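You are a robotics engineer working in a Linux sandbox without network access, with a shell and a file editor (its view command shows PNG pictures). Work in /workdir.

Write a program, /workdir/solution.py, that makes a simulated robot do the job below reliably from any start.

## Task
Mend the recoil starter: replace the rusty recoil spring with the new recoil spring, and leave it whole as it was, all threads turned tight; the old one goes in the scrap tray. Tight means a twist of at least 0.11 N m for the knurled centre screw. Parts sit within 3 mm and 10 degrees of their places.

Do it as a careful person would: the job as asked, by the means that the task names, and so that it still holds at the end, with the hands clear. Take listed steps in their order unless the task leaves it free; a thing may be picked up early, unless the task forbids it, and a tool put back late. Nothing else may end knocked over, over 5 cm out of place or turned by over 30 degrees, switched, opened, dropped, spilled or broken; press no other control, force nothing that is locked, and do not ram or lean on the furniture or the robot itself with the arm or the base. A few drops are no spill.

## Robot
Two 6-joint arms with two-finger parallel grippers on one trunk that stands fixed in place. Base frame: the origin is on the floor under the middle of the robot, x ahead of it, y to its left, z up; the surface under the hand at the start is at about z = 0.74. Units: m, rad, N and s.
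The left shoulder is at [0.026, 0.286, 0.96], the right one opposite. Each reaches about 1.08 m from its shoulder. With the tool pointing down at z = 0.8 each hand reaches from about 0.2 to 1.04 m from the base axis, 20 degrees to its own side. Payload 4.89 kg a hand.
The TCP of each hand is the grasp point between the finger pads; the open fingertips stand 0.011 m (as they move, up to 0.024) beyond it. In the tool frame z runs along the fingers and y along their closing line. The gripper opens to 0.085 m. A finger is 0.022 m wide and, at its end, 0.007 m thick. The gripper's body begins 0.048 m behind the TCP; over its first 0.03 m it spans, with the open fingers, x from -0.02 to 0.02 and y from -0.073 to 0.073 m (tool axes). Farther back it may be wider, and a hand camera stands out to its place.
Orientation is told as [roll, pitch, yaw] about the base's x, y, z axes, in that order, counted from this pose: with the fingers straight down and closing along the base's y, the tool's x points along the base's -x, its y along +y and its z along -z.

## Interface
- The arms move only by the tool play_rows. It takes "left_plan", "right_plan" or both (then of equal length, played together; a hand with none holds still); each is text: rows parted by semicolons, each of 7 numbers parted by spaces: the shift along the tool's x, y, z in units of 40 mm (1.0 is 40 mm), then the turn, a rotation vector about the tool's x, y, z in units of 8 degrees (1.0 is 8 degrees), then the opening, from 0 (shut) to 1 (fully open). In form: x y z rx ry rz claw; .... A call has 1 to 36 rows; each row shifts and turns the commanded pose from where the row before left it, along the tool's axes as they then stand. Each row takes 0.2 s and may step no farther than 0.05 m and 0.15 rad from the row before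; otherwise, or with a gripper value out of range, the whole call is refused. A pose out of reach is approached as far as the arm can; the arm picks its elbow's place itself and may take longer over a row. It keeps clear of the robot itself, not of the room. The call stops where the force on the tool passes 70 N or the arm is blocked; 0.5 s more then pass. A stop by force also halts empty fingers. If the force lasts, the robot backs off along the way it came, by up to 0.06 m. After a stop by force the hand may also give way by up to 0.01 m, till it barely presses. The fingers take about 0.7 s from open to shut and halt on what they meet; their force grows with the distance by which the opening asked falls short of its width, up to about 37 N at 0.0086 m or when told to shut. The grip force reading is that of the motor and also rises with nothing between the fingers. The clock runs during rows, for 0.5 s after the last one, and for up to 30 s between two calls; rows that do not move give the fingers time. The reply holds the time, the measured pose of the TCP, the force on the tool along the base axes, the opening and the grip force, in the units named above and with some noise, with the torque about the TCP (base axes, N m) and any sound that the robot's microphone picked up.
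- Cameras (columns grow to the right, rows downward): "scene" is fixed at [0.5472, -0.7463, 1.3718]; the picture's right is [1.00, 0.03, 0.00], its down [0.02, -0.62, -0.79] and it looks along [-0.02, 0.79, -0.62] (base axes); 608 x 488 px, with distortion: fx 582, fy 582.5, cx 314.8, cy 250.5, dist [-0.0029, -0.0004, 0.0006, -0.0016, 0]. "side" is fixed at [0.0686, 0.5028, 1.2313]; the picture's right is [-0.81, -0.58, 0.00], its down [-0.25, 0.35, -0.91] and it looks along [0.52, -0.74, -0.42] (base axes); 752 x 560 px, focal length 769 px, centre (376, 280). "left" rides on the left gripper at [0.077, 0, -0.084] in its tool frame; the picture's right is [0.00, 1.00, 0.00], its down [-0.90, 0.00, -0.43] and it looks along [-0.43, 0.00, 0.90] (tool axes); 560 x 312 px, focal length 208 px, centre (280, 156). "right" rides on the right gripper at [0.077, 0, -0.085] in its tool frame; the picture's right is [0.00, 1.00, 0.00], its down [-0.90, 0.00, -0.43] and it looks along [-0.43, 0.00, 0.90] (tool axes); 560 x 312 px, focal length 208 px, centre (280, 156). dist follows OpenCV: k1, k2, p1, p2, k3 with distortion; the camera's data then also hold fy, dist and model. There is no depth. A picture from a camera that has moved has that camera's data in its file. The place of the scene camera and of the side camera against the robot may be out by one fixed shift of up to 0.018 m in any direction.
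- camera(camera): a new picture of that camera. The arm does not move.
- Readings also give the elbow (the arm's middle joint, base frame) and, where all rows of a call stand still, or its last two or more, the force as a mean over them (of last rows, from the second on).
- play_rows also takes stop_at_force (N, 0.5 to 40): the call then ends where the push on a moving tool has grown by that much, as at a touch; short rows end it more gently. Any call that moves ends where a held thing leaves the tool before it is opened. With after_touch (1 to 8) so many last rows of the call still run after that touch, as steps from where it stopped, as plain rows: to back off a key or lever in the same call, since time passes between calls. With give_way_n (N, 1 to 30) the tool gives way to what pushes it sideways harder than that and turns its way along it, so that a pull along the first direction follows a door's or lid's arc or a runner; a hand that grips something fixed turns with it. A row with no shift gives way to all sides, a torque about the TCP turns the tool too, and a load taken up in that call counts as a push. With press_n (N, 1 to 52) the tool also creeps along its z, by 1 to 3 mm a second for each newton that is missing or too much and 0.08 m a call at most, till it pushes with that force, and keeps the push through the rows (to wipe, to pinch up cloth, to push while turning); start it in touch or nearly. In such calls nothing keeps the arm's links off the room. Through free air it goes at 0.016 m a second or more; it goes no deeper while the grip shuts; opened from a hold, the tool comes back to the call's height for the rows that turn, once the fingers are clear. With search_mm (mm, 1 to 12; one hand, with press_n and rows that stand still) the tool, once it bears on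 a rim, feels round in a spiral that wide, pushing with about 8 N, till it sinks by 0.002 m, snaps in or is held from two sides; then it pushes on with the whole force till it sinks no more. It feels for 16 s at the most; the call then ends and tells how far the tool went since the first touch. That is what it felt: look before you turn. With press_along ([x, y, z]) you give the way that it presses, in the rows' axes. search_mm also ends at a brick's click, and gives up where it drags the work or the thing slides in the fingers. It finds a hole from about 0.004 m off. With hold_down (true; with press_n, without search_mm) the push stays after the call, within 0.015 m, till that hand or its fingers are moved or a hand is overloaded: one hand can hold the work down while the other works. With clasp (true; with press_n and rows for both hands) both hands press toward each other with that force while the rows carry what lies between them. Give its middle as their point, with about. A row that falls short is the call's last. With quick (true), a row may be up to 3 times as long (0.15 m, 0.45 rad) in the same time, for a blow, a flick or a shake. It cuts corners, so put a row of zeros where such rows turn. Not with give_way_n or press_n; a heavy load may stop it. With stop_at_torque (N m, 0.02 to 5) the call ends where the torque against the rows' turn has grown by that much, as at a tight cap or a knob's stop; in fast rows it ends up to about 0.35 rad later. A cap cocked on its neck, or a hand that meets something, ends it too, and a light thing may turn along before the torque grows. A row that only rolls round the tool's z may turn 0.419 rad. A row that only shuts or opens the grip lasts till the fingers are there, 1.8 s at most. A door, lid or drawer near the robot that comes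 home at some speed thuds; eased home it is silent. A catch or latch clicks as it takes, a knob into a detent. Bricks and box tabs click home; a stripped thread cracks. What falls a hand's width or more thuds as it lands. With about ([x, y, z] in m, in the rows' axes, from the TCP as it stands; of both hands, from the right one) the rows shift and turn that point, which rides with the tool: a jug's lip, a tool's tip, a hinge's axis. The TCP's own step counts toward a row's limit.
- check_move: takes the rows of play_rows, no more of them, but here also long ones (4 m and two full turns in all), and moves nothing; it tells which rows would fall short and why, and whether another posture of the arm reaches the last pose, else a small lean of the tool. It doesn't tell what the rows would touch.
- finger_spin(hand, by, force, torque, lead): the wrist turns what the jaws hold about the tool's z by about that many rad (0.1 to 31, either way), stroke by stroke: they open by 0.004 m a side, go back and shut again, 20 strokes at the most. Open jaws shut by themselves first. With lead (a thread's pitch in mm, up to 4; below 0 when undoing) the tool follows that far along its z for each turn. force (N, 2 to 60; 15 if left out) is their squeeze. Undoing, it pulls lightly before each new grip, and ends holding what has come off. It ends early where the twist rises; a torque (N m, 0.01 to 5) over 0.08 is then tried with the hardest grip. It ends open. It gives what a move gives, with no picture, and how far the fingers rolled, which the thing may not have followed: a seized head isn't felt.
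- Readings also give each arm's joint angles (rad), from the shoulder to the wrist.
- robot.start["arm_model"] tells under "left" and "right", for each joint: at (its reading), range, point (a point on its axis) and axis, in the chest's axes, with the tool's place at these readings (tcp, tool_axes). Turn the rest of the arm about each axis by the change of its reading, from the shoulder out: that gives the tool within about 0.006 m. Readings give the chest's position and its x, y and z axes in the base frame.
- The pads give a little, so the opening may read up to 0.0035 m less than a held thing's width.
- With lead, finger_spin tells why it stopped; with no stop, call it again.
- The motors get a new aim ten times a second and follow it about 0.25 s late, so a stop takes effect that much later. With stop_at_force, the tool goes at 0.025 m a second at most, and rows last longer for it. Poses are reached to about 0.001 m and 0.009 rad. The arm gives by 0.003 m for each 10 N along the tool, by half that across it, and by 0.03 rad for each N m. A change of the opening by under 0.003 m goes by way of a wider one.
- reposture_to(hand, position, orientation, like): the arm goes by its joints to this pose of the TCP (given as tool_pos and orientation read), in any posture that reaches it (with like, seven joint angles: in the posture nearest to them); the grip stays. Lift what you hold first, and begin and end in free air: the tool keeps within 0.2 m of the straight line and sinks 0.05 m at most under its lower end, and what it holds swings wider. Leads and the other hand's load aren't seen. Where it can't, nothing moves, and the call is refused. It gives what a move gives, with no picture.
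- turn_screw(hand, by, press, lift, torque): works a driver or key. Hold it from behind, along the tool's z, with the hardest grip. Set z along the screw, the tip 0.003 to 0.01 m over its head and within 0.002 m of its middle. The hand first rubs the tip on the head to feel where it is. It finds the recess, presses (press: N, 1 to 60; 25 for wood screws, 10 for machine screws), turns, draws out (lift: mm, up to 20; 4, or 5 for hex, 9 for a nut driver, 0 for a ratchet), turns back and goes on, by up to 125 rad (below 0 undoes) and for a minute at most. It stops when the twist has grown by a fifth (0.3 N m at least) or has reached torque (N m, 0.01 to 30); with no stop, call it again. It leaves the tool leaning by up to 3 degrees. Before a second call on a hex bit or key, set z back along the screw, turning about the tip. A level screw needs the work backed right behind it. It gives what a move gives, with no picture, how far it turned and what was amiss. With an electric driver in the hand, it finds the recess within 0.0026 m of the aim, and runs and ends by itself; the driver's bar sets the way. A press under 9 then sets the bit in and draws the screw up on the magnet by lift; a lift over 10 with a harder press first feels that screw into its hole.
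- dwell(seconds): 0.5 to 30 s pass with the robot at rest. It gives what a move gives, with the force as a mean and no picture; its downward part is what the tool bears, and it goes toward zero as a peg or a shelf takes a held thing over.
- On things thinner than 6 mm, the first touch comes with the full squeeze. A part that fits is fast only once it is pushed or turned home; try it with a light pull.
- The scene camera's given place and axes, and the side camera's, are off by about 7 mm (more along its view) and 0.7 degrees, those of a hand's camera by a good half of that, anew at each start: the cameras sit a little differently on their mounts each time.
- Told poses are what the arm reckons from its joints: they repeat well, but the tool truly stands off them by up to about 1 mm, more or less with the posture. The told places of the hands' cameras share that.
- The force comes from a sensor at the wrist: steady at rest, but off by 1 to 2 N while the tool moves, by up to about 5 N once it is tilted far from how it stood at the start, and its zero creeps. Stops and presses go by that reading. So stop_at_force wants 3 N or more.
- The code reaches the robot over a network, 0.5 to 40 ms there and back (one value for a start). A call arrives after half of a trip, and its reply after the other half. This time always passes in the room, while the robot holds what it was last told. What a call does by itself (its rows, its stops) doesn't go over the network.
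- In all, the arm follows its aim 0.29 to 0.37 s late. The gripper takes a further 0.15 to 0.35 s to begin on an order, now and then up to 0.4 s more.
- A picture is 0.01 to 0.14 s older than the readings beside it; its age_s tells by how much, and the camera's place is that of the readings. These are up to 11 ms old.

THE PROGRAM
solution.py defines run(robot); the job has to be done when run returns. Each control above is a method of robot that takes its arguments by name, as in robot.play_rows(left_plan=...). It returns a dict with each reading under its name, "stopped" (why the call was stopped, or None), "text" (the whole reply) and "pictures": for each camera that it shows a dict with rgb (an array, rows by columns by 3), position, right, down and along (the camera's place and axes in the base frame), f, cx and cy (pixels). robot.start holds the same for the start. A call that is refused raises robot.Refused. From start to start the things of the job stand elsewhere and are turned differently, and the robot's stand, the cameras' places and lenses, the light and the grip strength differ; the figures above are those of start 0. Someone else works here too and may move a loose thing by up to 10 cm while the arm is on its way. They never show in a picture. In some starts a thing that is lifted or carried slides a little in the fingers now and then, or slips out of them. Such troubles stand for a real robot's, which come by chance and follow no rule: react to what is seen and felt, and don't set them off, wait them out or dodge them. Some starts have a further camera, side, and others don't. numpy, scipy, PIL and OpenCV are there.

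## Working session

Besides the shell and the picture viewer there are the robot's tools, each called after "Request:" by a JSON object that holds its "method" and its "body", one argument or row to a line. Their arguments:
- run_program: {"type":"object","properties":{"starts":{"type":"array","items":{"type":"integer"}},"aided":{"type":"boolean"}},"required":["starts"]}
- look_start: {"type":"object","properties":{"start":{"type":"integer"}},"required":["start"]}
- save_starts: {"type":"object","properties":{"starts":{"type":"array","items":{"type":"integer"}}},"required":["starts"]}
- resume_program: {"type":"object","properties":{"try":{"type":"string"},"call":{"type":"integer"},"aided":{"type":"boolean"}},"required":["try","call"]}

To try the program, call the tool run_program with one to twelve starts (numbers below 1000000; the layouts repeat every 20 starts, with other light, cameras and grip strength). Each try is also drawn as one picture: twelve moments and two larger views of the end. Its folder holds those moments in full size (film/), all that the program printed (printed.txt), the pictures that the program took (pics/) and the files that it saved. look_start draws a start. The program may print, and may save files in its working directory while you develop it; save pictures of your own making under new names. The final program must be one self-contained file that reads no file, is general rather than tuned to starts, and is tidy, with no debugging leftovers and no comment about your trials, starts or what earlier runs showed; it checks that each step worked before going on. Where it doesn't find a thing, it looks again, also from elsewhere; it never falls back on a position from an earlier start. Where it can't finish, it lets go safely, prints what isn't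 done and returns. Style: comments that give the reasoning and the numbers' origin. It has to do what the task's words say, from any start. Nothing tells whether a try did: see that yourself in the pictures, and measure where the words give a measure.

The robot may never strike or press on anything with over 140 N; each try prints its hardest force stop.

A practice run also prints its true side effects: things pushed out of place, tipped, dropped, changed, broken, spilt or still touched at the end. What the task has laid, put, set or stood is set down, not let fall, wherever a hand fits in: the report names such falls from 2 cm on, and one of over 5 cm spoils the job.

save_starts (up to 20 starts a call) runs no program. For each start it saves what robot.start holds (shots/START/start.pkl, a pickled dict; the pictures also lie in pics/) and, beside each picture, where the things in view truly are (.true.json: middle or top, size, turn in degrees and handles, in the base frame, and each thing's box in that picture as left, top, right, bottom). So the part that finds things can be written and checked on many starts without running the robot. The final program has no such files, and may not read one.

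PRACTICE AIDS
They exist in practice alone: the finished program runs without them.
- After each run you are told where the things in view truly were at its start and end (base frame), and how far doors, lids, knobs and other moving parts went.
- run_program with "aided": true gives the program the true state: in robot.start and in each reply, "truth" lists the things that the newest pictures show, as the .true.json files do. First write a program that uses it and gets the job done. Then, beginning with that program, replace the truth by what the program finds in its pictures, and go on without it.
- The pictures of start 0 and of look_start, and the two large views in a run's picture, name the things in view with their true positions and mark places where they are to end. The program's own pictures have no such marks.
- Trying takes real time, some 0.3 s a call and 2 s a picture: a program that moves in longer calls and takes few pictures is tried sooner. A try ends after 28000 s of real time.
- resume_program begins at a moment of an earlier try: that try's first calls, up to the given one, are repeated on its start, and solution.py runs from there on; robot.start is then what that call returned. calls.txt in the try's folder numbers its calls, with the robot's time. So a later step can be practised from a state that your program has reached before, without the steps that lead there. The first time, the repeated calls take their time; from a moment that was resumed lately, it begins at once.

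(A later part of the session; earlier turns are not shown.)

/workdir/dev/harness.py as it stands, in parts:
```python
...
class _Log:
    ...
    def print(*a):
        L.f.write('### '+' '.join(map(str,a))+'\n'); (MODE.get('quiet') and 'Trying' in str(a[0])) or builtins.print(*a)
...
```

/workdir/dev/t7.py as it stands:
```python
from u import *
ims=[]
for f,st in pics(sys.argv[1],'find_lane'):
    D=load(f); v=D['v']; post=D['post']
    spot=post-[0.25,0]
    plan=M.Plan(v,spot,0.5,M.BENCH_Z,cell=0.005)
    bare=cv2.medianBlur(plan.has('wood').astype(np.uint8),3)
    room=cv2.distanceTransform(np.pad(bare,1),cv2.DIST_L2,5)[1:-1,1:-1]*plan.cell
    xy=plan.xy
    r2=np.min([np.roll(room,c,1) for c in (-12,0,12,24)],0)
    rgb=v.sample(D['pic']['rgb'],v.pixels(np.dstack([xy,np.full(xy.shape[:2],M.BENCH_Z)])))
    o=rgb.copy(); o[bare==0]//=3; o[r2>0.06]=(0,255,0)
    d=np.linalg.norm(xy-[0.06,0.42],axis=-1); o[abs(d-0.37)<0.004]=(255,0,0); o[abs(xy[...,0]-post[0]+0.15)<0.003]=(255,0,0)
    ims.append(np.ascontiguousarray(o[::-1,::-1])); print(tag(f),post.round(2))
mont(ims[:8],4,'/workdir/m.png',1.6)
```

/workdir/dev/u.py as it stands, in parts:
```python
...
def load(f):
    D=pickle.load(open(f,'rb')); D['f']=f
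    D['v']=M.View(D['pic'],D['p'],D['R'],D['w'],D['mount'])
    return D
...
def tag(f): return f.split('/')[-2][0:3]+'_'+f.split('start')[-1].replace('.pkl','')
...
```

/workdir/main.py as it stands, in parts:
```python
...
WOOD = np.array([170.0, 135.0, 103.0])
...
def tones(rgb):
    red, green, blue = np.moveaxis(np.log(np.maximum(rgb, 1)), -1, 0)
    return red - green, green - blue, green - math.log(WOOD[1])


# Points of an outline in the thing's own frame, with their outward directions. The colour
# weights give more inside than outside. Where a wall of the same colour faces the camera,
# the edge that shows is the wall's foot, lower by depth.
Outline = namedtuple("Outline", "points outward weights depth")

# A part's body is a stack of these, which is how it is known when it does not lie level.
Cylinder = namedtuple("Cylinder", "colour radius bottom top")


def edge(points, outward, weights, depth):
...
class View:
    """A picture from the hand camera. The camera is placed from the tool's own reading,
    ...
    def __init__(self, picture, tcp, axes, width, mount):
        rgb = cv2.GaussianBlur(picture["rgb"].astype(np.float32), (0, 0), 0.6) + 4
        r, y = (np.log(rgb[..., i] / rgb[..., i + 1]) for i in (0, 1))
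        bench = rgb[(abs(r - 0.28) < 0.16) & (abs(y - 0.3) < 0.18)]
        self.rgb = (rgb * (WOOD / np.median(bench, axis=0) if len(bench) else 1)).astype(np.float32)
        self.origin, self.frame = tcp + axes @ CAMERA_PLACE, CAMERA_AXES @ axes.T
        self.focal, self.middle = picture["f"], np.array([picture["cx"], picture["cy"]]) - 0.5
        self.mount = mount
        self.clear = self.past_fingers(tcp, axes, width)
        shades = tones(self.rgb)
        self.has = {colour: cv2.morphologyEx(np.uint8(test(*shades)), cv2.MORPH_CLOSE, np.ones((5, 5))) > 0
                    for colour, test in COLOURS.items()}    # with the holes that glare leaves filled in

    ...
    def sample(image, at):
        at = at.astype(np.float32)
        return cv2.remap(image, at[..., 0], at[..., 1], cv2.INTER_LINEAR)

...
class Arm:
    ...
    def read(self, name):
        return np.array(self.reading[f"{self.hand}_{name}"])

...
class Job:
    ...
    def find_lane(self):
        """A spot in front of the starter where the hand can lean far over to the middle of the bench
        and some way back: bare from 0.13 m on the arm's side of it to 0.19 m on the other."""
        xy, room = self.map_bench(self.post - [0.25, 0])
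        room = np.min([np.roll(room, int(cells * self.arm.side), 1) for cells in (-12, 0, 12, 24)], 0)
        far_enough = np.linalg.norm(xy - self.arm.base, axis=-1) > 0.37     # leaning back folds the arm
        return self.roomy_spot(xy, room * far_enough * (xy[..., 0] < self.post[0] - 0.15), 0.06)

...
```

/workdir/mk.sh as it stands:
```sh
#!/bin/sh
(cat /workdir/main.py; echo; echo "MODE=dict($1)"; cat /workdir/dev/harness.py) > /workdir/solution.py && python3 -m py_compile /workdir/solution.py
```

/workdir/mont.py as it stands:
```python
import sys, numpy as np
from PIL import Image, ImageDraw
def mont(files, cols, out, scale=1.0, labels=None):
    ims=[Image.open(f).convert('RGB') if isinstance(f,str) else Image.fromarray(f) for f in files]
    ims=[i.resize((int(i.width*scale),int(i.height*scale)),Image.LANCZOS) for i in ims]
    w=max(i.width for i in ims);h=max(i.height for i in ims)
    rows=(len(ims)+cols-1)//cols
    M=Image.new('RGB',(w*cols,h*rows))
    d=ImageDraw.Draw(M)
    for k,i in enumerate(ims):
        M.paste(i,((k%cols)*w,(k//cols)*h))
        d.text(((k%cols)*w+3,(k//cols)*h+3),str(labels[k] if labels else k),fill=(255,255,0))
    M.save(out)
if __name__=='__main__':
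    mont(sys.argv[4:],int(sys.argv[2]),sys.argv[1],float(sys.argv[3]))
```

View /workdir/m.png

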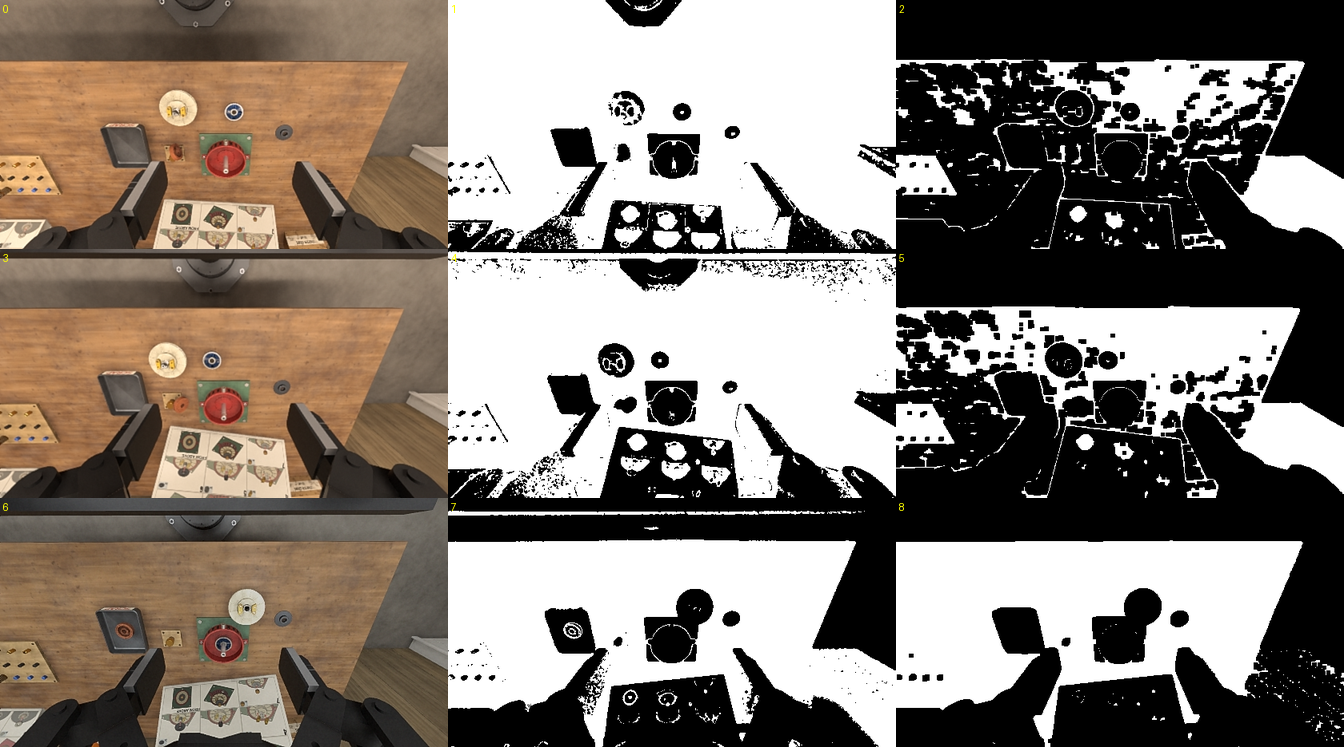

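```bash
cd /workdir/dev && cat > t9.py <<'E'
from u import *
def old(rgb,clear):
    r,y=(np.log(rgb[...,i]/rgb[...,i+1]) for i in (0,1))
    return np.median(rgb[(abs(r-0.28)<0.16)&(abs(y-0.3)<0.18)],0)
def ry(c): return np.log(c[0]/c[1]),np.log(c[1]/c[2])
seen={}
for d in sorted(glob.glob('/workdir/runs/0[23]*')):
    s=int(d.split('start')[-1])
    fs=sorted(glob.glob(d+'/c*.pkl'))
    if len(fs)<6: continue
    try: D=[pickle.load(open(f,'rb')) for f in fs[:9]]
    except Exception: continue
    if 'mount' not in D[0]: continue
    lo=[x for x in D if x['p'][2]<0.9]; hi=[x for x in D if x['p'][2]>1.0]
    if not lo or not hi: continue
    f=lambda x:old(cv2.GaussianBlur(x['pic']['rgb'].astype(np.float32),(0,0),0.6)+4,None)
    seen[s]=(ry(f(lo[0])),f(lo[0])[1],[np.subtract(ry(f(x)),ry(f(lo[0]))).sum() for x in hi])
for s,(a,g,b) in sorted(seen.items(),key=lambda x:sum(x[1][0])): print(s,np.round(a,2),int(g),np.round(b,2))
E
python3 t9.py
```

```text
30 [0.16 0.21] 128 [-0.01 -0.01 -0.01 -0.  ]
23 [0.2  0.22] 125 [-0.01 -0.   -0.01 -0.01]
48 [0.18 0.25] 146 [ 0.02  0.01 -0.    0.01]
5 [0.22 0.24] 117 [ 0.01 -0.   -0.01 -0.01]
1 [0.21 0.25] 133 [-0.02 -0.01 -0.01 -0.01]
42 [0.21 0.25] 123 [ 0.01 -0.01 -0.   -0.01]
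28 [0.2  0.27] 124 [ 0.01 -0.   -0.01 -0.  ]
103 [0.23 0.25] 127 [-0. -0. -0. -0.]
47 [0.21 0.27] 130 [-0.01 -0.01 -0.02 -0.01]
18 [0.22 0.26] 121 [ 0.   -0.01  0.    0.  ]
55 [0.24 0.25] 114 [-0.   -0.   -0.01 -0.  ]
17 [0.23 0.26] 138 [ 0.   -0.01 -0.   -0.  ]
31 [0.21 0.28] 131 [ 0.01 -0.01 -0.01 -0.01]
52 [0.22 0.27] 132 [-0.02 -0.01 -0.02 -0.01]
15 [0.24 0.25] 117 [-0.01 -0.01 -0.01 -0.  ]
4 [0.24 0.26] 132 [-0.01 -0.01 -0.01 -0.01]
9 [0.23 0.27] 133 [ 0.01  0.   -0.    0.  ]
40 [0.23 0.27] 125 [-0.01 -0.01 -0.02 -0.01]
43 [0.24 0.27] 129 [-0.02 -0.01 -0.   -0.01]
14 [0.25 0.27] 105 [-0.02 -0.02 -0.01 -0.02]
21 [0.24 0.28] 133 [-0.01 -0.01 -0.01 -0.01]
24 [0.24 0.29] 113 [-0.02 -0.01 -0.01 -0.02]
45 [0.25 0.28] 123 [-0.   -0.01 -0.01 -0.01]
51 [0.24 0.29] 116 [ 0.    0.   -0.01 -0.01]
25 [0.24 0.3 ] 132 [-0.01 -0.01 -0.01 -0.01]
44 [0.24 0.29] 114 [-0.01 -0.01 -0.01 -0.01]
16 [0.22 0.32] 145 [ 0. -0. -0. -0.]
57 [0.25 0.29] 118 [-0.   -0.01 -0.   -0.  ]
12 [0.26 0.28] 112 [-0.01 -0.02 -0.01 -0.01]
41 [0.24 0.3 ] 118 [-0.02 -0.01 -0.02 -0.01]
0 [0.26 0.29] 116 [-0.01 -0.01 -0.02 -0.01]
53 [0.22 0.33] 147 [-0.02  0.01 -0.01  0.  ]
2 [0.26 0.3 ] 110 [-0.   -0.01 -0.01 -0.01]
6 [0.25 0.31] 138 [-0.01 -0.02 -0.01 -0.01]
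27 [0.27 0.3 ] 111 [-0.01 -0.02 -0.02 -0.01]
54 [0.27 0.31] 121 [-0.02 -0.01 -0.01 -0.01]
3 [0.25 0.32] 122 [-0.02 -0.01 -0.01 -0.01]
46 [0.25 0.32] 148 [-0.02 -0.02 -0.01 -0.01]
13 [0.26 0.32] 149 [-0.02 -0.01 -0.02 -0.02]
7 [0.25 0.34] 138 [-0.01 -0.01 -0.02 -0.01]
11 [0.29 0.33] 112 [-0.02 -0.03 -0.02 -0.03]
49 [0.28 0.34] 109 [ 0.   -0.01 -0.01 -0.  ]
19 [0.29 0.34] 111 [-0.02 -0.02 -0.01 -0.01]
20 [0.32 0.33] 126 [-0.02 -0.02 -0.03 -0.02]
56 [0.32 0.36] 126 [-0.04 -0.03 -0.03 -0.  ]
50 [0.34 0.38] 126 [-0.02 -0.03 -0.03 -0.01]
```

```bash
cd /workdir/dev && cat > t10.py <<'E'
from u import *
import random,time
def old(rgb):
    r,y=(np.log(rgb[...,i]/rgb[...,i+1]) for i in (0,1))
    return np.median(rgb[(abs(r-0.28)<0.16)&(abs(y-0.3)<0.18)],0)
def new(rgb):
    r, y = (np.log(rgb[..., i] / rgb[..., i + 1]).ravel() for i in (0, 1))
    counts, *bins = np.histogram2d(r, y, 55, 2 * [[0, 0.55]], weights=(r + y) ** 3)
    peak = np.unravel_index(cv2.GaussianBlur(counts, (0, 0), 2).argmax(), counts.shape)
    near=(abs(r-bins[0][peak[0]]-0.005)<0.07)&(abs(y-bins[1][peak[1]]-0.005)<0.11)
    return np.median(rgb.reshape(-1,3)[near],0)
def ry(c): return np.array([np.log(c[0]/c[1]),np.log(c[1]/c[2]),np.log(c[1])])
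fs=sorted(glob.glob('/workdir/runs/03[3-7]*/c*.pkl')); random.seed(1); fs=random.sample(fs,500)+glob.glob('/workdir/runs/037_start5[06]/c*.pkl')
res=[];inv=[]
for f in fs:
    D=pickle.load(open(f,'rb')); raw=cv2.GaussianBlur(D['pic']['rgb'].astype(np.float32),(0,0),0.6)
    a,b=ry(old(raw+4)),ry(new(raw+4))
    res.append((abs(a-b)[:2].max(),np.round(b-a,3).tolist(),tag(f),D['st'][-30:]))
    for tr,ty in ((0.41,0.45),(0.11,0.15),(0.33,0.2),(0.15,0.38)):
        g=np.exp([tr-b[0],0,-(ty-b[1])]).astype(np.float32)
        c=ry(new((raw+4)*g)/g); inv.append((abs(c-b)[:2].max(),tr,np.round(c-b,3).tolist(),tag(f),D['st'][-30:]))
res.sort(reverse=True); inv.sort(reverse=True)
for r in res[:12]: print(r[1:])
d=np.array([r[1] for r in res]); print('median',np.median(d,0),'p5',np.percentile(d,5,axis=0),'p95',np.percentile(d,95,axis=0))
for r in inv[:10]: print(r[1:])
E
python3 t10.py
```

```text
([0.07900000363588333, 0.05900000035762787, 0.07000000029802322], '037_50/c155', 'map_bench>views_from_high>look')
([0.06800000369548798, 0.052000001072883606, 0.06499999761581421], '037_56/c143', 'map_bench>views_from_high>look')
([0.032999999821186066, 0.03400000184774399, -0.027000000700354576], '037_50/c106', 'onto_bench>expect>look')
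([0.014999999664723873, 0.028999999165534973, 0.039000000804662704], '037_56/c007', 'rvey>seek>views_from_high>look')
([0.003000000026077032, 0.027000000700354576, 0.03999999910593033], '037_56/c010', 'rvey>seek>views_from_high>look')
([0.026000000536441803, 0.014999999664723873, -0.008999999612569809], '035_11/c007', 'rvey>seek>views_from_high>look')
([-0.0, 0.024000000208616257, 0.032999999821186066], '037_56/c033', 'rvey>seek>views_from_high>look')
([0.004999999888241291, 0.023000000044703484, 0.032999999821186066], '037_50/c010', 'rvey>seek>views_from_high>look')
([0.004999999888241291, 0.023000000044703484, 0.032999999821186066], '037_50/c010', 'rvey>seek>views_from_high>look')
([-0.0010000000474974513, 0.023000000044703484, 0.032999999821186066], '037_56/c027', 'map_bench>views_from_high>look')
([0.019999999552965164, 0.01899999938905239, 0.03200000151991844], '037_56/c139', 'et_upright>hunt>look_down>look')
([0.019999999552965164, 0.006000000052154064, -0.023000000044703484], '037_53/c157', 'into_tray>look')
median [0.    0.001 0.009] p5 [-0.004 -0.003 -0.   ] p95 [0.01  0.011 0.038]
(0.11, [0.023000000044703484, 0.020999999716877937, -0.035999998450279236], '034_16/c271', 'unt>leads>views_from_high>look')
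(0.11, [-0.0020000000949949026, -0.006000000052154064, 0.014000000432133675], '033_4/c235', 'et_upright>hunt>look_down>look')
(0.41, [-0.004999999888241291, -0.0010000000474974513, 0.007000000216066837], '034_16/c271', 'unt>leads>views_from_high>look')
(0.11, [0.003000000026077032, 0.004999999888241291, -0.008999999612569809], '037_53/c239', 'take>locate>look_down>look')
(0.11, [0.004999999888241291, 0.003000000026077032, -0.01600000075995922], '037_53/c191', 'into_tray>look')
(0.11, [0.003000000026077032, 0.004000000189989805, -0.009999999776482582], '037_53/c236', 'take>locate>look_down>look')
(0.41, [-0.0010000000474974513, -0.004000000189989805, -0.006000000052154064], '033_0/c244', 'et_upright>hunt>look_down>look')
(0.11, [0.004000000189989805, 0.003000000026077032, -0.014000000432133675], '034_16/c234', 'et_upright>hunt>look_down>look')
(0.41, [-0.004000000189989805, -0.0020000000949949026, 0.00800000037997961], '033_0/c214', 'et_upright>hunt>look_down>look')
(0.33, [-0.004000000189989805, -0.0020000000949949026, 0.00800000037997961], '033_0/c214', 'et_upright>hunt>look_down>look')
```

```bash
cd /workdir && python3 - <<'E'
s=open('main.py').read()
s=s.replace('''        r, y = (np.log(rgb[..., i] / rgb[..., i + 1]) for i in (0, 1))
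        bench = rgb[(abs(r - 0.28) < 0.16) & (abs(y - 0.3) < 0.18)]
        self.rgb = (rgb * (WOOD / np.median(bench, axis=0) if len(bench) else 1)).astype(np.float32)
''','''        self.rgb = (rgb * WOOD / bench_colour(rgb)).astype(np.float32)
''')
s=s.replace('''    return red - green, green - blue, green - math.log(WOOD[1])

''','''    return red - green, green - blue, green - math.log(WOOD[1])


def bench_colour(rgb):
    """The commonest warm colour in a picture. A warm cast tints the floor and the fingers too,
    but the bench stays twice as warm as they are, so each pixel counts by the cube of its warmth."""
    r, y, _ = tones(rgb)
    counts, bins, _ = np.histogram2d(r.ravel(), y.ravel(), 55, 2 * [[0, 0.55]], weights=(r + y).ravel() ** 3)
    i, j = np.unravel_index(cv2.GaussianBlur(counts, (0, 0), 2).argmax(), counts.shape)
    return np.median(rgb[(abs(r - bins[i]) < 0.07) & (abs(y - bins[j]) < 0.11)], axis=0)

''')
open('main.py','w').write(s)
E
cd dev && python3 t7.py '037*' ; ls ../shots; ls ../shots/0 ../shots/0/pics
```

```text
037_50/c155 [0.66 0.17]
037_51/c194 [0.51 0.12]
037_53/c256 [0.77 0.16]
037_54/c234 [0.56 0.02]
037_56/c143 [0.56 0.07]
037_57/c196 [0.51 0.12]
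037_57/c269 [0.51 0.12]
0
1
10
11
12
13
14
15
16
17
18
19
2
3
4
5
6
7
8
9
../shots/0:
pics
start.pkl

../shots/0/pics:
000_left.json
000_left.png
000_left.true.json
000_right.json
000_right.png
000_right.true.json
000_scene.json
000_scene.png
000_scene.true.json
000_side.json
000_side.png
000_side.true.json
```

View /workdir/m.png

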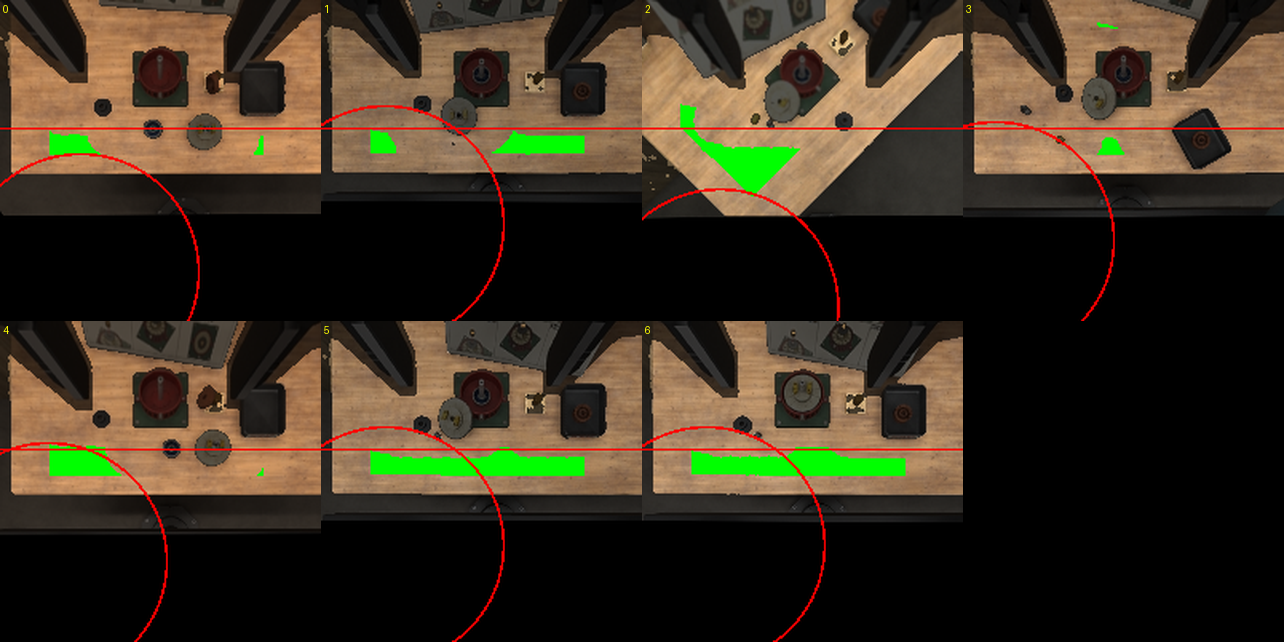

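Request:
{"method": "save_starts", "body": {
  "starts": [200,201,202,203,204,205,206,207,208,209,210,211,212,213,214,215,216,217,218,219]
}}

```text
shots/200: start.pkl, pics/000_scene.true.json, pics/000_right.true.json, pics/000_left.true.json, pics/000_side.true.json
shots/201: start.pkl, pics/000_scene.true.json, pics/000_right.true.json, pics/000_left.true.json, pics/000_side.true.json
shots/202: start.pkl, pics/000_scene.true.json, pics/000_right.true.json, pics/000_left.true.json, pics/000_side.true.json
shots/203: start.pkl, pics/000_scene.true.json, pics/000_right.true.json, pics/000_left.true.json, pics/000_side.true.json
shots/204: start.pkl, pics/000_scene.true.json, pics/000_right.true.json, pics/000_left.true.json, pics/000_side.true.json
shots/205: start.pkl, pics/000_scene.true.json, pics/000_right.true.json, pics/000_left.true.json, pics/000_side.true.json
shots/206: start.pkl, pics/000_scene.true.json, pics/000_right.true.json, pics/000_left.true.json, pics/000_side.true.json
shots/207: start.pkl, pics/000_scene.true.json, pics/000_right.true.json, pics/000_left.true.json, pics/000_side.true.json
shots/208: start.pkl, pics/000_scene.true.json, pics/000_right.true.json, pics/000_left.true.json, pics/000_side.true.json
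shots/209: start.pkl, pics/000_scene.true.json, pics/000_right.true.json, pics/000_left.true.json, pics/000_side.true.json
shots/210: start.pkl, pics/000_scene.true.json, pics/000_right.true.json, pics/000_left.true.json, pics/000_side.true.json
shots/211: start.pkl, pics/000_scene.true.json, pics/000_right.true.json, pics/000_left.true.json, pics/000_side.true.json
shots/212: start.pkl, pics/000_scene.true.json, pics/000_right.true.json, pics/000_left.true.json, pics/000_side.true.json
shots/213: start.pkl, pics/000_scene.true.json, pics/000_right.true.json, pics/000_left.true.json, pics/000_side.true.json
shots/214: start.pkl, pics/000_scene.true.json, pics/000_right.true.json, pics/000_left.true.json, pics/000_side.true.json
shots/215: start.pkl, pics/000_scene.true.json, pics/000_right.true.json, pics/000_left.true.json, pics/000_side.true.json
shots/216: start.pkl, pics/000_scene.true.json, pics/000_right.true.json, pics/000_left.true.json, pics/000_side.true.json
shots/217: start.pkl, pics/000_scene.true.json, pics/000_right.true.json, pics/000_left.true.json, pics/000_side.true.json
shots/218: start.pkl, pics/000_scene.true.json, pics/000_right.true.json, pics/000_left.true.json, pics/000_side.true.json
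shots/219: start.pkl, pics/000_scene.true.json, pics/000_right.true.json, pics/000_left.true.json, pics/000_side.true.json
```

```bash
cd /workdir && python3 - <<'E'
s=open('main.py').read()
s=s.replace("(xy[..., 0] < self.post[0] - 0.15), 0.06)","(xy[..., 0] < self.post[0] - 0.15), 0.04)")
open('main.py','w').write(s)
E
cd dev && cat > t11.py <<'E'
from u import *
import os
R=[]
for d in glob.glob('/workdir/shots/*'):
    S=pickle.load(open(d+'/start.pkl','rb')); im=S['pictures']['left']['rgb'].astype(np.float32)
    b=M.bench_colour(cv2.GaussianBlur(im,(0,0),0.6)+4)
    g=im[...,1]; hp=g-cv2.medianBlur(g,3)
    gm=np.hypot(cv2.Sobel(g,cv2.CV_32F,1,0),cv2.Sobel(g,cv2.CV_32F,0,1))
    gb=cv2.GaussianBlur(g,(0,0),2); gm2=np.hypot(cv2.Sobel(gb,cv2.CV_32F,1,0),cv2.Sobel(gb,cv2.CV_32F,0,1))
    R.append((int(d.split('/')[-1]),np.log(b[0]/b[1]),np.log(b[1]/b[2]),b[1],np.mean(abs(hp)),np.percentile(gm,99)/np.percentile(gm2,99),S['pictures']['left']['f'],(im.max(-1)>=254).mean()))
R=np.array(R); np.set_printoptions(suppress=True,precision=3,linewidth=150)
print(len(R),'mean',R.mean(0)[1:],'\nsd',R.std(0)[1:])
for k,n in enumerate(['r','y','green','grain','sharp','f','clip'],1):
    o=np.argsort(R[:,k]); print(n,[(int(R[i,0]),round(float(R[i,k]),2)) for i in list(o[:3])+list(o[-3:])])
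E
python3 t11.py
```

```text
40 mean [  0.232   0.275 130.876   1.553   2.401 207.7     0.02 ] 
sd [ 0.039  0.04  14.608  0.598  0.296  0.     0.031]
r [(219, 0.08), (215, 0.14), (209, 0.18), (214, 0.28), (19, 0.29), (11, 0.3)]
y [(219, 0.17), (209, 0.19), (215, 0.21), (7, 0.34), (19, 0.35), (213, 0.35)]
green [(205, 109.14), (5, 111.54), (14, 112.08), (7, 157.86), (213, 160.35), (6, 161.1)]
grain [(205, 0.62), (214, 0.69), (217, 0.71), (206, 2.74), (218, 3.02), (9, 3.03)]
sharp [(14, 1.87), (214, 1.9), (6, 1.91), (218, 2.86), (202, 2.86), (5, 2.9)]
f [(219, 207.7), (3, 207.7), (212, 207.7), (4, 207.7), (214, 207.7), (1, 207.7)]
clip [(2, 0.0), (11, 0.0), (217, 0.0), (209, 0.09), (17, 0.1), (216, 0.11)]
```

```bash
cd /workdir/dev && cat > t12.py <<'E'
from u import *
import random
np.set_printoptions(suppress=True,precision=3,linewidth=150)
def stats(pic,tcp,R,w):
    v=M.View(pic,tcp,R,w,np.zeros(6))
    rgb=cv2.GaussianBlur(pic['rgb'].astype(np.float32),(0,0),0.6)+4
    b=M.bench_colour(rgb)
    m=cv2.erode(np.uint8(v.clear==0),np.ones((9,9)))>0; m[-28:]=0; m[:6]=0; m[:,:6]=0; m[:,-6:]=0
    r,y,g=M.tones(rgb[m])
    rb,yb,_=M.tones(b)
    return [rb,yb,np.median(r),np.median(y),rb-np.median(r),yb-np.median(y),np.exp(np.median(g))*135]
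A=[]
for d in sorted(glob.glob('/workdir/shots/*')):
    S=pickle.load(open(d+'/start.pkl','rb'))
    A.append([int(d.split('/')[-1])]+stats(S['pictures']['left'],np.array(S['left_tool_pos']),M.DOWN,0.085))
A=np.array(A); A=A[np.argsort(A[:,1])]; print(A[:3],'\n',A[-3:],'\n',A.min(0),A.max(0))
fs=sorted(glob.glob('/workdir/runs/03[3-7]*/c*.pkl')); random.seed(1); fs=random.sample(fs,400)
B=[]
for f in fs:
    D=pickle.load(open(f,'rb')); B.append(stats(D['pic'],D['p'],D['R'],D['w']))
B=np.array(B); print(np.percentile(B,[0,1,50,99,100],axis=0))
E
python3 t12.py
```

```text
[[219.      0.084   0.168  -0.114  -0.029   0.198   0.197  76.601]
 [215.      0.142   0.207  -0.041  -0.015   0.184   0.223  53.779]
 [209.      0.179   0.186  -0.007  -0.052   0.187   0.238  60.107]] 
 [[214.      0.28    0.332   0.109   0.117   0.171   0.215  53.132]
 [ 19.      0.287   0.346   0.14    0.142   0.147   0.204  42.81 ]
 [ 11.      0.298   0.331   0.102   0.097   0.196   0.234  94.497]] 
 [ 0.     0.084  0.168 -0.114 -0.052  0.102  0.128 42.81 ] [219.      0.298   0.354   0.156   0.186   0.213   0.246 133.402]
[[  0.175   0.218   0.011   0.022   0.007   0.005  31.744]
 [  0.183   0.237   0.023   0.042   0.016   0.032  32.309]
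 [  0.234   0.284   0.124   0.132   0.111   0.151  55.561]
 [  0.336   0.376   0.261   0.298   0.186   0.24  115.842]
 [  0.345   0.384   0.333   0.376   0.194   0.247 121.567]]
```

```bash
cd /workdir && python3 - <<'E'
s=open('main.py').read()
a=s.index('def bench_colour'); b=s.index('# Points of an outline')
s=s[:a]+'''def bench_colour(rgb):
    """The commonest shade of brown in a picture. A warm cast turns the floor and the fingers
    brownish too, but the bench is still far warmer, so each pixel counts by the cube of its warmth."""
    r, y, _ = tones(rgb)
    brown = abs(r - y + 0.05) < 0.16    # which leaves out red, rust and yellow
    warmth = (r + y)[brown]
    counts, bins = np.histogram(warmth, 100, (0, 1), weights=warmth ** 3)
    peak = bins[np.convolve(counts, np.hanning(11), "same").argmax()]
    return np.median(rgb[brown][abs(warmth - peak) < 0.14], axis=0)


'''+s[b:]
open('main.py','w').write(s)
E
cd dev && sed -i 's/^def new(rgb):/new=M.bench_colour\ndef new0(rgb):/; s/((0.41,0.45),(0.11,0.15),(0.33,0.2),(0.15,0.38))/((0.42,0.46),(0.04,0.10),(0.31,0.26),(0.15,0.29))/; s/np.round(b-a,3).tolist()/np.round(np.float64(b-a),3).tolist()/; s/np.round(c-b,3).tolist()/np.round(np.float64(c-b),3).tolist()/' t10.py && python3 t10.py
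```

```text
([0.08, 0.058, 0.061], '037_50/c155', 'map_bench>views_from_high>look')
([0.07, 0.052, 0.055], '037_56/c143', 'map_bench>views_from_high>look')
([0.032, 0.032, -0.023], '037_50/c106', 'onto_bench>expect>look')
([0.012, 0.029, 0.025], '037_56/c007', 'rvey>seek>views_from_high>look')
([0.005, 0.026, 0.024], '037_56/c010', 'rvey>seek>views_from_high>look')
([0.002, 0.024, 0.022], '037_56/c033', 'rvey>seek>views_from_high>look')
([0.001, 0.023, 0.021], '037_56/c027', 'map_bench>views_from_high>look')
([0.005, 0.023, 0.021], '037_50/c010', 'rvey>seek>views_from_high>look')
([0.005, 0.023, 0.021], '037_50/c010', 'rvey>seek>views_from_high>look')
([0.021, 0.004, -0.045], '037_53/c157', 'into_tray>look')
([0.019, 0.02, 0.031], '037_56/c139', 'et_upright>hunt>look_down>look')
([0.002, 0.019, 0.017], '037_50/c027', 'map_bench>views_from_high>look')
median [0.    0.001 0.008] p5 [-0.004   -0.002   -0.00225] p95 [0.006   0.01025 0.037  ]
(0.04, [0.294, 0.401, -1.495], '033_4/c485', 'et_upright>hunt>look_down>look')
(0.04, [0.287, 0.136, -0.452], '037_56/c135', 'et_upright>hunt>look_down>look')
(0.04, [0.287, 0.136, -0.452], '037_56/c135', 'et_upright>hunt>look_down>look')
(0.04, [0.106, 0.176, -0.789], '033_0/c262', 'et_upright>hunt>look_down>look')
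(0.04, [0.135, 0.15, -0.564], '037_53/c242', 'et_upright>hunt>look_down>look')
(0.04, [0.044, 0.067, -0.075], '034_16/c271', 'unt>leads>views_from_high>look')
(0.04, [0.037, 0.036, -0.063], '036_48/c007', 'rvey>seek>views_from_high>look')
(0.04, [0.023, 0.024, -0.058], '034_16/c195', 'et_upright>hunt>look_down>look')
(0.04, [0.022, 0.009, -0.016], '035_11/c007', 'rvey>seek>views_from_high>look')
(0.04, [0.022, 0.02, -0.054], '034_16/c218', 'et_upright>hunt>look_down>look')
```

```bash
cd /workdir && python3 - <<'E'
s=open('main.py').read()
s=s.replace('''    brownish too, but the bench is still far warmer, so each pixel counts by the cube of its warmth."""''','''    brownish too, but the bench is always warmer by 0.45, and so its pixels count six times as much."""''')
s=s.replace("weights=warmth ** 3)","weights=np.exp(4 * warmth))")
open('main.py','w').write(s)
E
cd dev && python3 t10.py | tail -13
```

```text
([0.019, 0.02, 0.031], '037_56/c139', 'et_upright>hunt>look_down>look')
([0.002, 0.019, 0.017], '037_50/c027', 'map_bench>views_from_high>look')
median [0.    0.001 0.007] p5 [-0.004   -0.002   -0.00125] p95 [0.00525 0.01025 0.037  ]
(0.15, [0.004, -0.017, -0.007], '033_0/c250', 'et_upright>hunt>look_down>look')
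(0.31, [-0.003, 0.016, 0.022], '033_0/c244', 'et_upright>hunt>look_down>look')
(0.15, [0.014, -0.011, -0.022], '033_0/c214', 'et_upright>hunt>look_down>look')
(0.15, [0.011, 0.002, 0.007], '033_0/c244', 'et_upright>hunt>look_down>look')
(0.15, [0.009, 0.001, -0.002], '035_4/c216', 'unt>leads>views_from_high>look')
(0.15, [0.007, -0.009, 0.015], '033_0/c266', 'et_upright>hunt>look_down>look')
(0.15, [0.008, 0.001, -0.003], '034_4/c007', 'rvey>seek>views_from_high>look')
(0.15, [0.008, 0.001, -0.003], '035_4/c007', 'rvey>seek>views_from_high>look')
(0.15, [0.007, 0.001, -0.009], '036_48/c007', 'rvey>seek>views_from_high>look')
(0.15, [0.006, 0.001, -0.002], '034_16/c007', 'rvey>seek>views_from_high>look')
```

Request:
{"method": "save_starts", "body": {
  "starts": [220,221,222,223,224,225,226,227,228,229,230,231,232,233,234,235,236,237,238,239]
}}

```text
shots/220: start.pkl, pics/000_scene.true.json, pics/000_right.true.json, pics/000_left.true.json, pics/000_side.true.json
shots/221: start.pkl, pics/000_scene.true.json, pics/000_right.true.json, pics/000_left.true.json, pics/000_side.true.json
shots/222: start.pkl, pics/000_scene.true.json, pics/000_right.true.json, pics/000_left.true.json, pics/000_side.true.json
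shots/223: start.pkl, pics/000_scene.true.json, pics/000_right.true.json, pics/000_left.true.json, pics/000_side.true.json
shots/224: start.pkl, pics/000_scene.true.json, pics/000_right.true.json, pics/000_left.true.json, pics/000_side.true.json
shots/225: start.pkl, pics/000_scene.true.json, pics/000_right.true.json, pics/000_left.true.json, pics/000_side.true.json
shots/226: start.pkl, pics/000_scene.true.json, pics/000_right.true.json, pics/000_left.true.json, pics/000_side.true.json
shots/227: start.pkl, pics/000_scene.true.json, pics/000_right.true.json, pics/000_left.true.json, pics/000_side.true.json
shots/228: start.pkl, pics/000_scene.true.json, pics/000_right.true.json, pics/000_left.true.json, pics/000_side.true.json
shots/229: start.pkl, pics/000_scene.true.json, pics/000_right.true.json, pics/000_left.true.json, pics/000_side.true.json
shots/230: start.pkl, pics/000_scene.true.json, pics/000_right.true.json, pics/000_left.true.json, pics/000_side.true.json
shots/231: start.pkl, pics/000_scene.true.json, pics/000_right.true.json, pics/000_left.true.json, pics/000_side.true.json
shots/232: start.pkl, pics/000_scene.true.json, pics/000_right.true.json, pics/000_left.true.json, pics/000_side.true.json
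shots/233: start.pkl, pics/000_scene.true.json, pics/000_right.true.json, pics/000_left.true.json, pics/000_side.true.json
shots/234: start.pkl, pics/000_scene.true.json, pics/000_right.true.json, pics/000_left.true.json, pics/000_side.true.json
shots/235: start.pkl, pics/000_scene.true.json, pics/000_right.true.json, pics/000_left.true.json, pics/000_side.true.json
shots/236: start.pkl, pics/000_scene.true.json, pics/000_right.true.json, pics/000_left.true.json, pics/000_side.true.json
shots/237: start.pkl, pics/000_scene.true.json, pics/000_right.true.json, pics/000_left.true.json, pics/000_side.true.json
shots/238: start.pkl, pics/000_scene.true.json, pics/000_right.true.json, pics/000_left.true.json, pics/000_side.true.json
shots/239: start.pkl, pics/000_scene.true.json, pics/000_right.true.json, pics/000_left.true.json, pics/000_side.true.json
```

Request:
{"method": "save_starts", "body": {
  "starts": [240,241,242,243,244,245,246,247,248,249,250,251,252,253,254,255,256,257,258,259]
}}

```text
shots/240: start.pkl, pics/000_scene.true.json, pics/000_right.true.json, pics/000_left.true.json, pics/000_side.true.json
shots/241: start.pkl, pics/000_scene.true.json, pics/000_right.true.json, pics/000_left.true.json, pics/000_side.true.json
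shots/242: start.pkl, pics/000_scene.true.json, pics/000_right.true.json, pics/000_left.true.json, pics/000_side.true.json
shots/243: start.pkl, pics/000_scene.true.json, pics/000_right.true.json, pics/000_left.true.json, pics/000_side.true.json
shots/244: start.pkl, pics/000_scene.true.json, pics/000_right.true.json, pics/000_left.true.json, pics/000_side.true.json
shots/245: start.pkl, pics/000_scene.true.json, pics/000_right.true.json, pics/000_left.true.json, pics/000_side.true.json
shots/246: start.pkl, pics/000_scene.true.json, pics/000_right.true.json, pics/000_left.true.json, pics/000_side.true.json
shots/247: start.pkl, pics/000_scene.true.json, pics/000_right.true.json, pics/000_left.true.json, pics/000_side.true.json
shots/248: start.pkl, pics/000_scene.true.json, pics/000_right.true.json, pics/000_left.true.json, pics/000_side.true.json
shots/249: start.pkl, pics/000_scene.true.json, pics/000_right.true.json, pics/000_left.true.json, pics/000_side.true.json
shots/250: start.pkl, pics/000_scene.true.json, pics/000_right.true.json, pics/000_left.true.json, pics/000_side.true.json
shots/251: start.pkl, pics/000_scene.true.json, pics/000_right.true.json, pics/000_left.true.json, pics/000_side.true.json
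shots/252: start.pkl, pics/000_scene.true.json, pics/000_right.true.json, pics/000_left.true.json, pics/000_side.true.json
shots/253: start.pkl, pics/000_scene.true.json, pics/000_right.true.json, pics/000_left.true.json, pics/000_side.true.json
shots/254: start.pkl, pics/000_scene.true.json, pics/000_right.true.json, pics/000_left.true.json, pics/000_side.true.json
shots/255: start.pkl, pics/000_scene.true.json, pics/000_right.true.json, pics/000_left.true.json, pics/000_side.true.json
shots/256: start.pkl, pics/000_scene.true.json, pics/000_right.true.json, pics/000_left.true.json, pics/000_side.true.json
shots/257: start.pkl, pics/000_scene.true.json, pics/000_right.true.json, pics/000_left.true.json, pics/000_side.true.json
shots/258: start.pkl, pics/000_scene.true.json, pics/000_right.true.json, pics/000_left.true.json, pics/000_side.true.json
shots/259: start.pkl, pics/000_scene.true.json, pics/000_right.true.json, pics/000_left.true.json, pics/000_side.true.json
```

Request:
{"method": "save_starts", "body": {
  "starts": [260,261,262,263,264,265,266,267,268,269,270,271,272,273,274,275,276,277,278,279]
}}

```text
shots/260: start.pkl, pics/000_scene.true.json, pics/000_right.true.json, pics/000_left.true.json, pics/000_side.true.json
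shots/261: start.pkl, pics/000_scene.true.json, pics/000_right.true.json, pics/000_left.true.json, pics/000_side.true.json
shots/262: start.pkl, pics/000_scene.true.json, pics/000_right.true.json, pics/000_left.true.json, pics/000_side.true.json
shots/263: start.pkl, pics/000_scene.true.json, pics/000_right.true.json, pics/000_left.true.json, pics/000_side.true.json
shots/264: start.pkl, pics/000_scene.true.json, pics/000_right.true.json, pics/000_left.true.json, pics/000_side.true.json
shots/265: start.pkl, pics/000_scene.true.json, pics/000_right.true.json, pics/000_left.true.json, pics/000_side.true.json
shots/266: start.pkl, pics/000_scene.true.json, pics/000_right.true.json, pics/000_left.true.json, pics/000_side.true.json
shots/267: start.pkl, pics/000_scene.true.json, pics/000_right.true.json, pics/000_left.true.json, pics/000_side.true.json
shots/268: start.pkl, pics/000_scene.true.json, pics/000_right.true.json, pics/000_left.true.json, pics/000_side.true.json
shots/269: start.pkl, pics/000_scene.true.json, pics/000_right.true.json, pics/000_left.true.json, pics/000_side.true.json
shots/270: start.pkl, pics/000_scene.true.json, pics/000_right.true.json, pics/000_left.true.json, pics/000_side.true.json
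shots/271: start.pkl, pics/000_scene.true.json, pics/000_right.true.json, pics/000_left.true.json, pics/000_side.true.json
shots/272: start.pkl, pics/000_scene.true.json, pics/000_right.true.json, pics/000_left.true.json, pics/000_side.true.json
shots/273: start.pkl, pics/000_scene.true.json, pics/000_right.true.json, pics/000_left.true.json, pics/000_side.true.json
shots/274: start.pkl, pics/000_scene.true.json, pics/000_right.true.json, pics/000_left.true.json, pics/000_side.true.json
shots/275: start.pkl, pics/000_scene.true.json, pics/000_right.true.json, pics/000_left.true.json, pics/000_side.true.json
shots/276: start.pkl, pics/000_scene.true.json, pics/000_right.true.json, pics/000_left.true.json, pics/000_side.true.json
shots/277: start.pkl, pics/000_scene.true.json, pics/000_right.true.json, pics/000_left.true.json, pics/000_side.true.json
shots/278: start.pkl, pics/000_scene.true.json, pics/000_right.true.json, pics/000_left.true.json, pics/000_side.true.json
shots/279: start.pkl, pics/000_scene.true.json, pics/000_right.true.json, pics/000_left.true.json, pics/000_side.true.json
```

Request:
{"method": "save_starts", "body": {
  "starts": [280,281,282,283,284,285,286,287,288,289,290,291,292,293,294,295,296,297,298,299]
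}}

```text
shots/280: start.pkl, pics/000_scene.true.json, pics/000_right.true.json, pics/000_left.true.json, pics/000_side.true.json
shots/281: start.pkl, pics/000_scene.true.json, pics/000_right.true.json, pics/000_left.true.json, pics/000_side.true.json
shots/282: start.pkl, pics/000_scene.true.json, pics/000_right.true.json, pics/000_left.true.json, pics/000_side.true.json
shots/283: start.pkl, pics/000_scene.true.json, pics/000_right.true.json, pics/000_left.true.json, pics/000_side.true.json
shots/284: start.pkl, pics/000_scene.true.json, pics/000_right.true.json, pics/000_left.true.json, pics/000_side.true.json
shots/285: start.pkl, pics/000_scene.true.json, pics/000_right.true.json, pics/000_left.true.json, pics/000_side.true.json
shots/286: start.pkl, pics/000_scene.true.json, pics/000_right.true.json, pics/000_left.true.json, pics/000_side.true.json
shots/287: start.pkl, pics/000_scene.true.json, pics/000_right.true.json, pics/000_left.true.json, pics/000_side.true.json
shots/288: start.pkl, pics/000_scene.true.json, pics/000_right.true.json, pics/000_left.true.json, pics/000_side.true.json
shots/289: start.pkl, pics/000_scene.true.json, pics/000_right.true.json, pics/000_left.true.json, pics/000_side.true.json
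shots/290: start.pkl, pics/000_scene.true.json, pics/000_right.true.json, pics/000_left.true.json, pics/000_side.true.json
shots/291: start.pkl, pics/000_scene.true.json, pics/000_right.true.json, pics/000_left.true.json, pics/000_side.true.json
shots/292: start.pkl, pics/000_scene.true.json, pics/000_right.true.json, pics/000_left.true.json, pics/000_side.true.json
shots/293: start.pkl, pics/000_scene.true.json, pics/000_right.true.json, pics/000_left.true.json, pics/000_side.true.json
shots/294: start.pkl, pics/000_scene.true.json, pics/000_right.true.json, pics/000_left.true.json, pics/000_side.true.json
shots/295: start.pkl, pics/000_scene.true.json, pics/000_right.true.json, pics/000_left.true.json, pics/000_side.true.json
shots/296: start.pkl, pics/000_scene.true.json, pics/000_right.true.json, pics/000_left.true.json, pics/000_side.true.json
shots/297: start.pkl, pics/000_scene.true.json, pics/000_right.true.json, pics/000_left.true.json, pics/000_side.true.json
shots/298: start.pkl, pics/000_scene.true.json, pics/000_right.true.json, pics/000_left.true.json, pics/000_side.true.json
shots/299: start.pkl, pics/000_scene.true.json, pics/000_right.true.json, pics/000_left.true.json, pics/000_side.true.json
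```

```bash
cd /workdir/dev && python3 t11.py
```

```text
120 mean [  0.228   0.272 125.32    1.59    2.413 207.7     0.015] 
sd [ 0.037  0.039 13.418  0.602  0.31   0.     0.026]
r [(269, 0.07), (219, 0.08), (234, 0.14), (19, 0.29), (224, 0.29), (229, 0.29)]
y [(219, 0.16), (269, 0.17), (209, 0.18), (267, 0.35), (213, 0.35), (247, 0.36)]
green [(278, 98.21), (235, 100.78), (292, 101.43), (281, 157.2), (6, 157.62), (223, 168.19)]
grain [(205, 0.62), (260, 0.63), (214, 0.69), (218, 3.02), (232, 3.02), (9, 3.03)]
sharp [(237, 1.87), (14, 1.87), (214, 1.9), (255, 3.11), (232, 3.16), (271, 3.21)]
f [(219, 207.7), (3, 207.7), (256, 207.7), (240, 207.7), (247, 207.7), (241, 207.7)]
clip [(251, 0.0), (227, 0.0), (277, 0.0), (262, 0.09), (17, 0.1), (216, 0.11)]
```

```bash
cd /workdir && ./mk.sh ""
```

```text
(no output)
```

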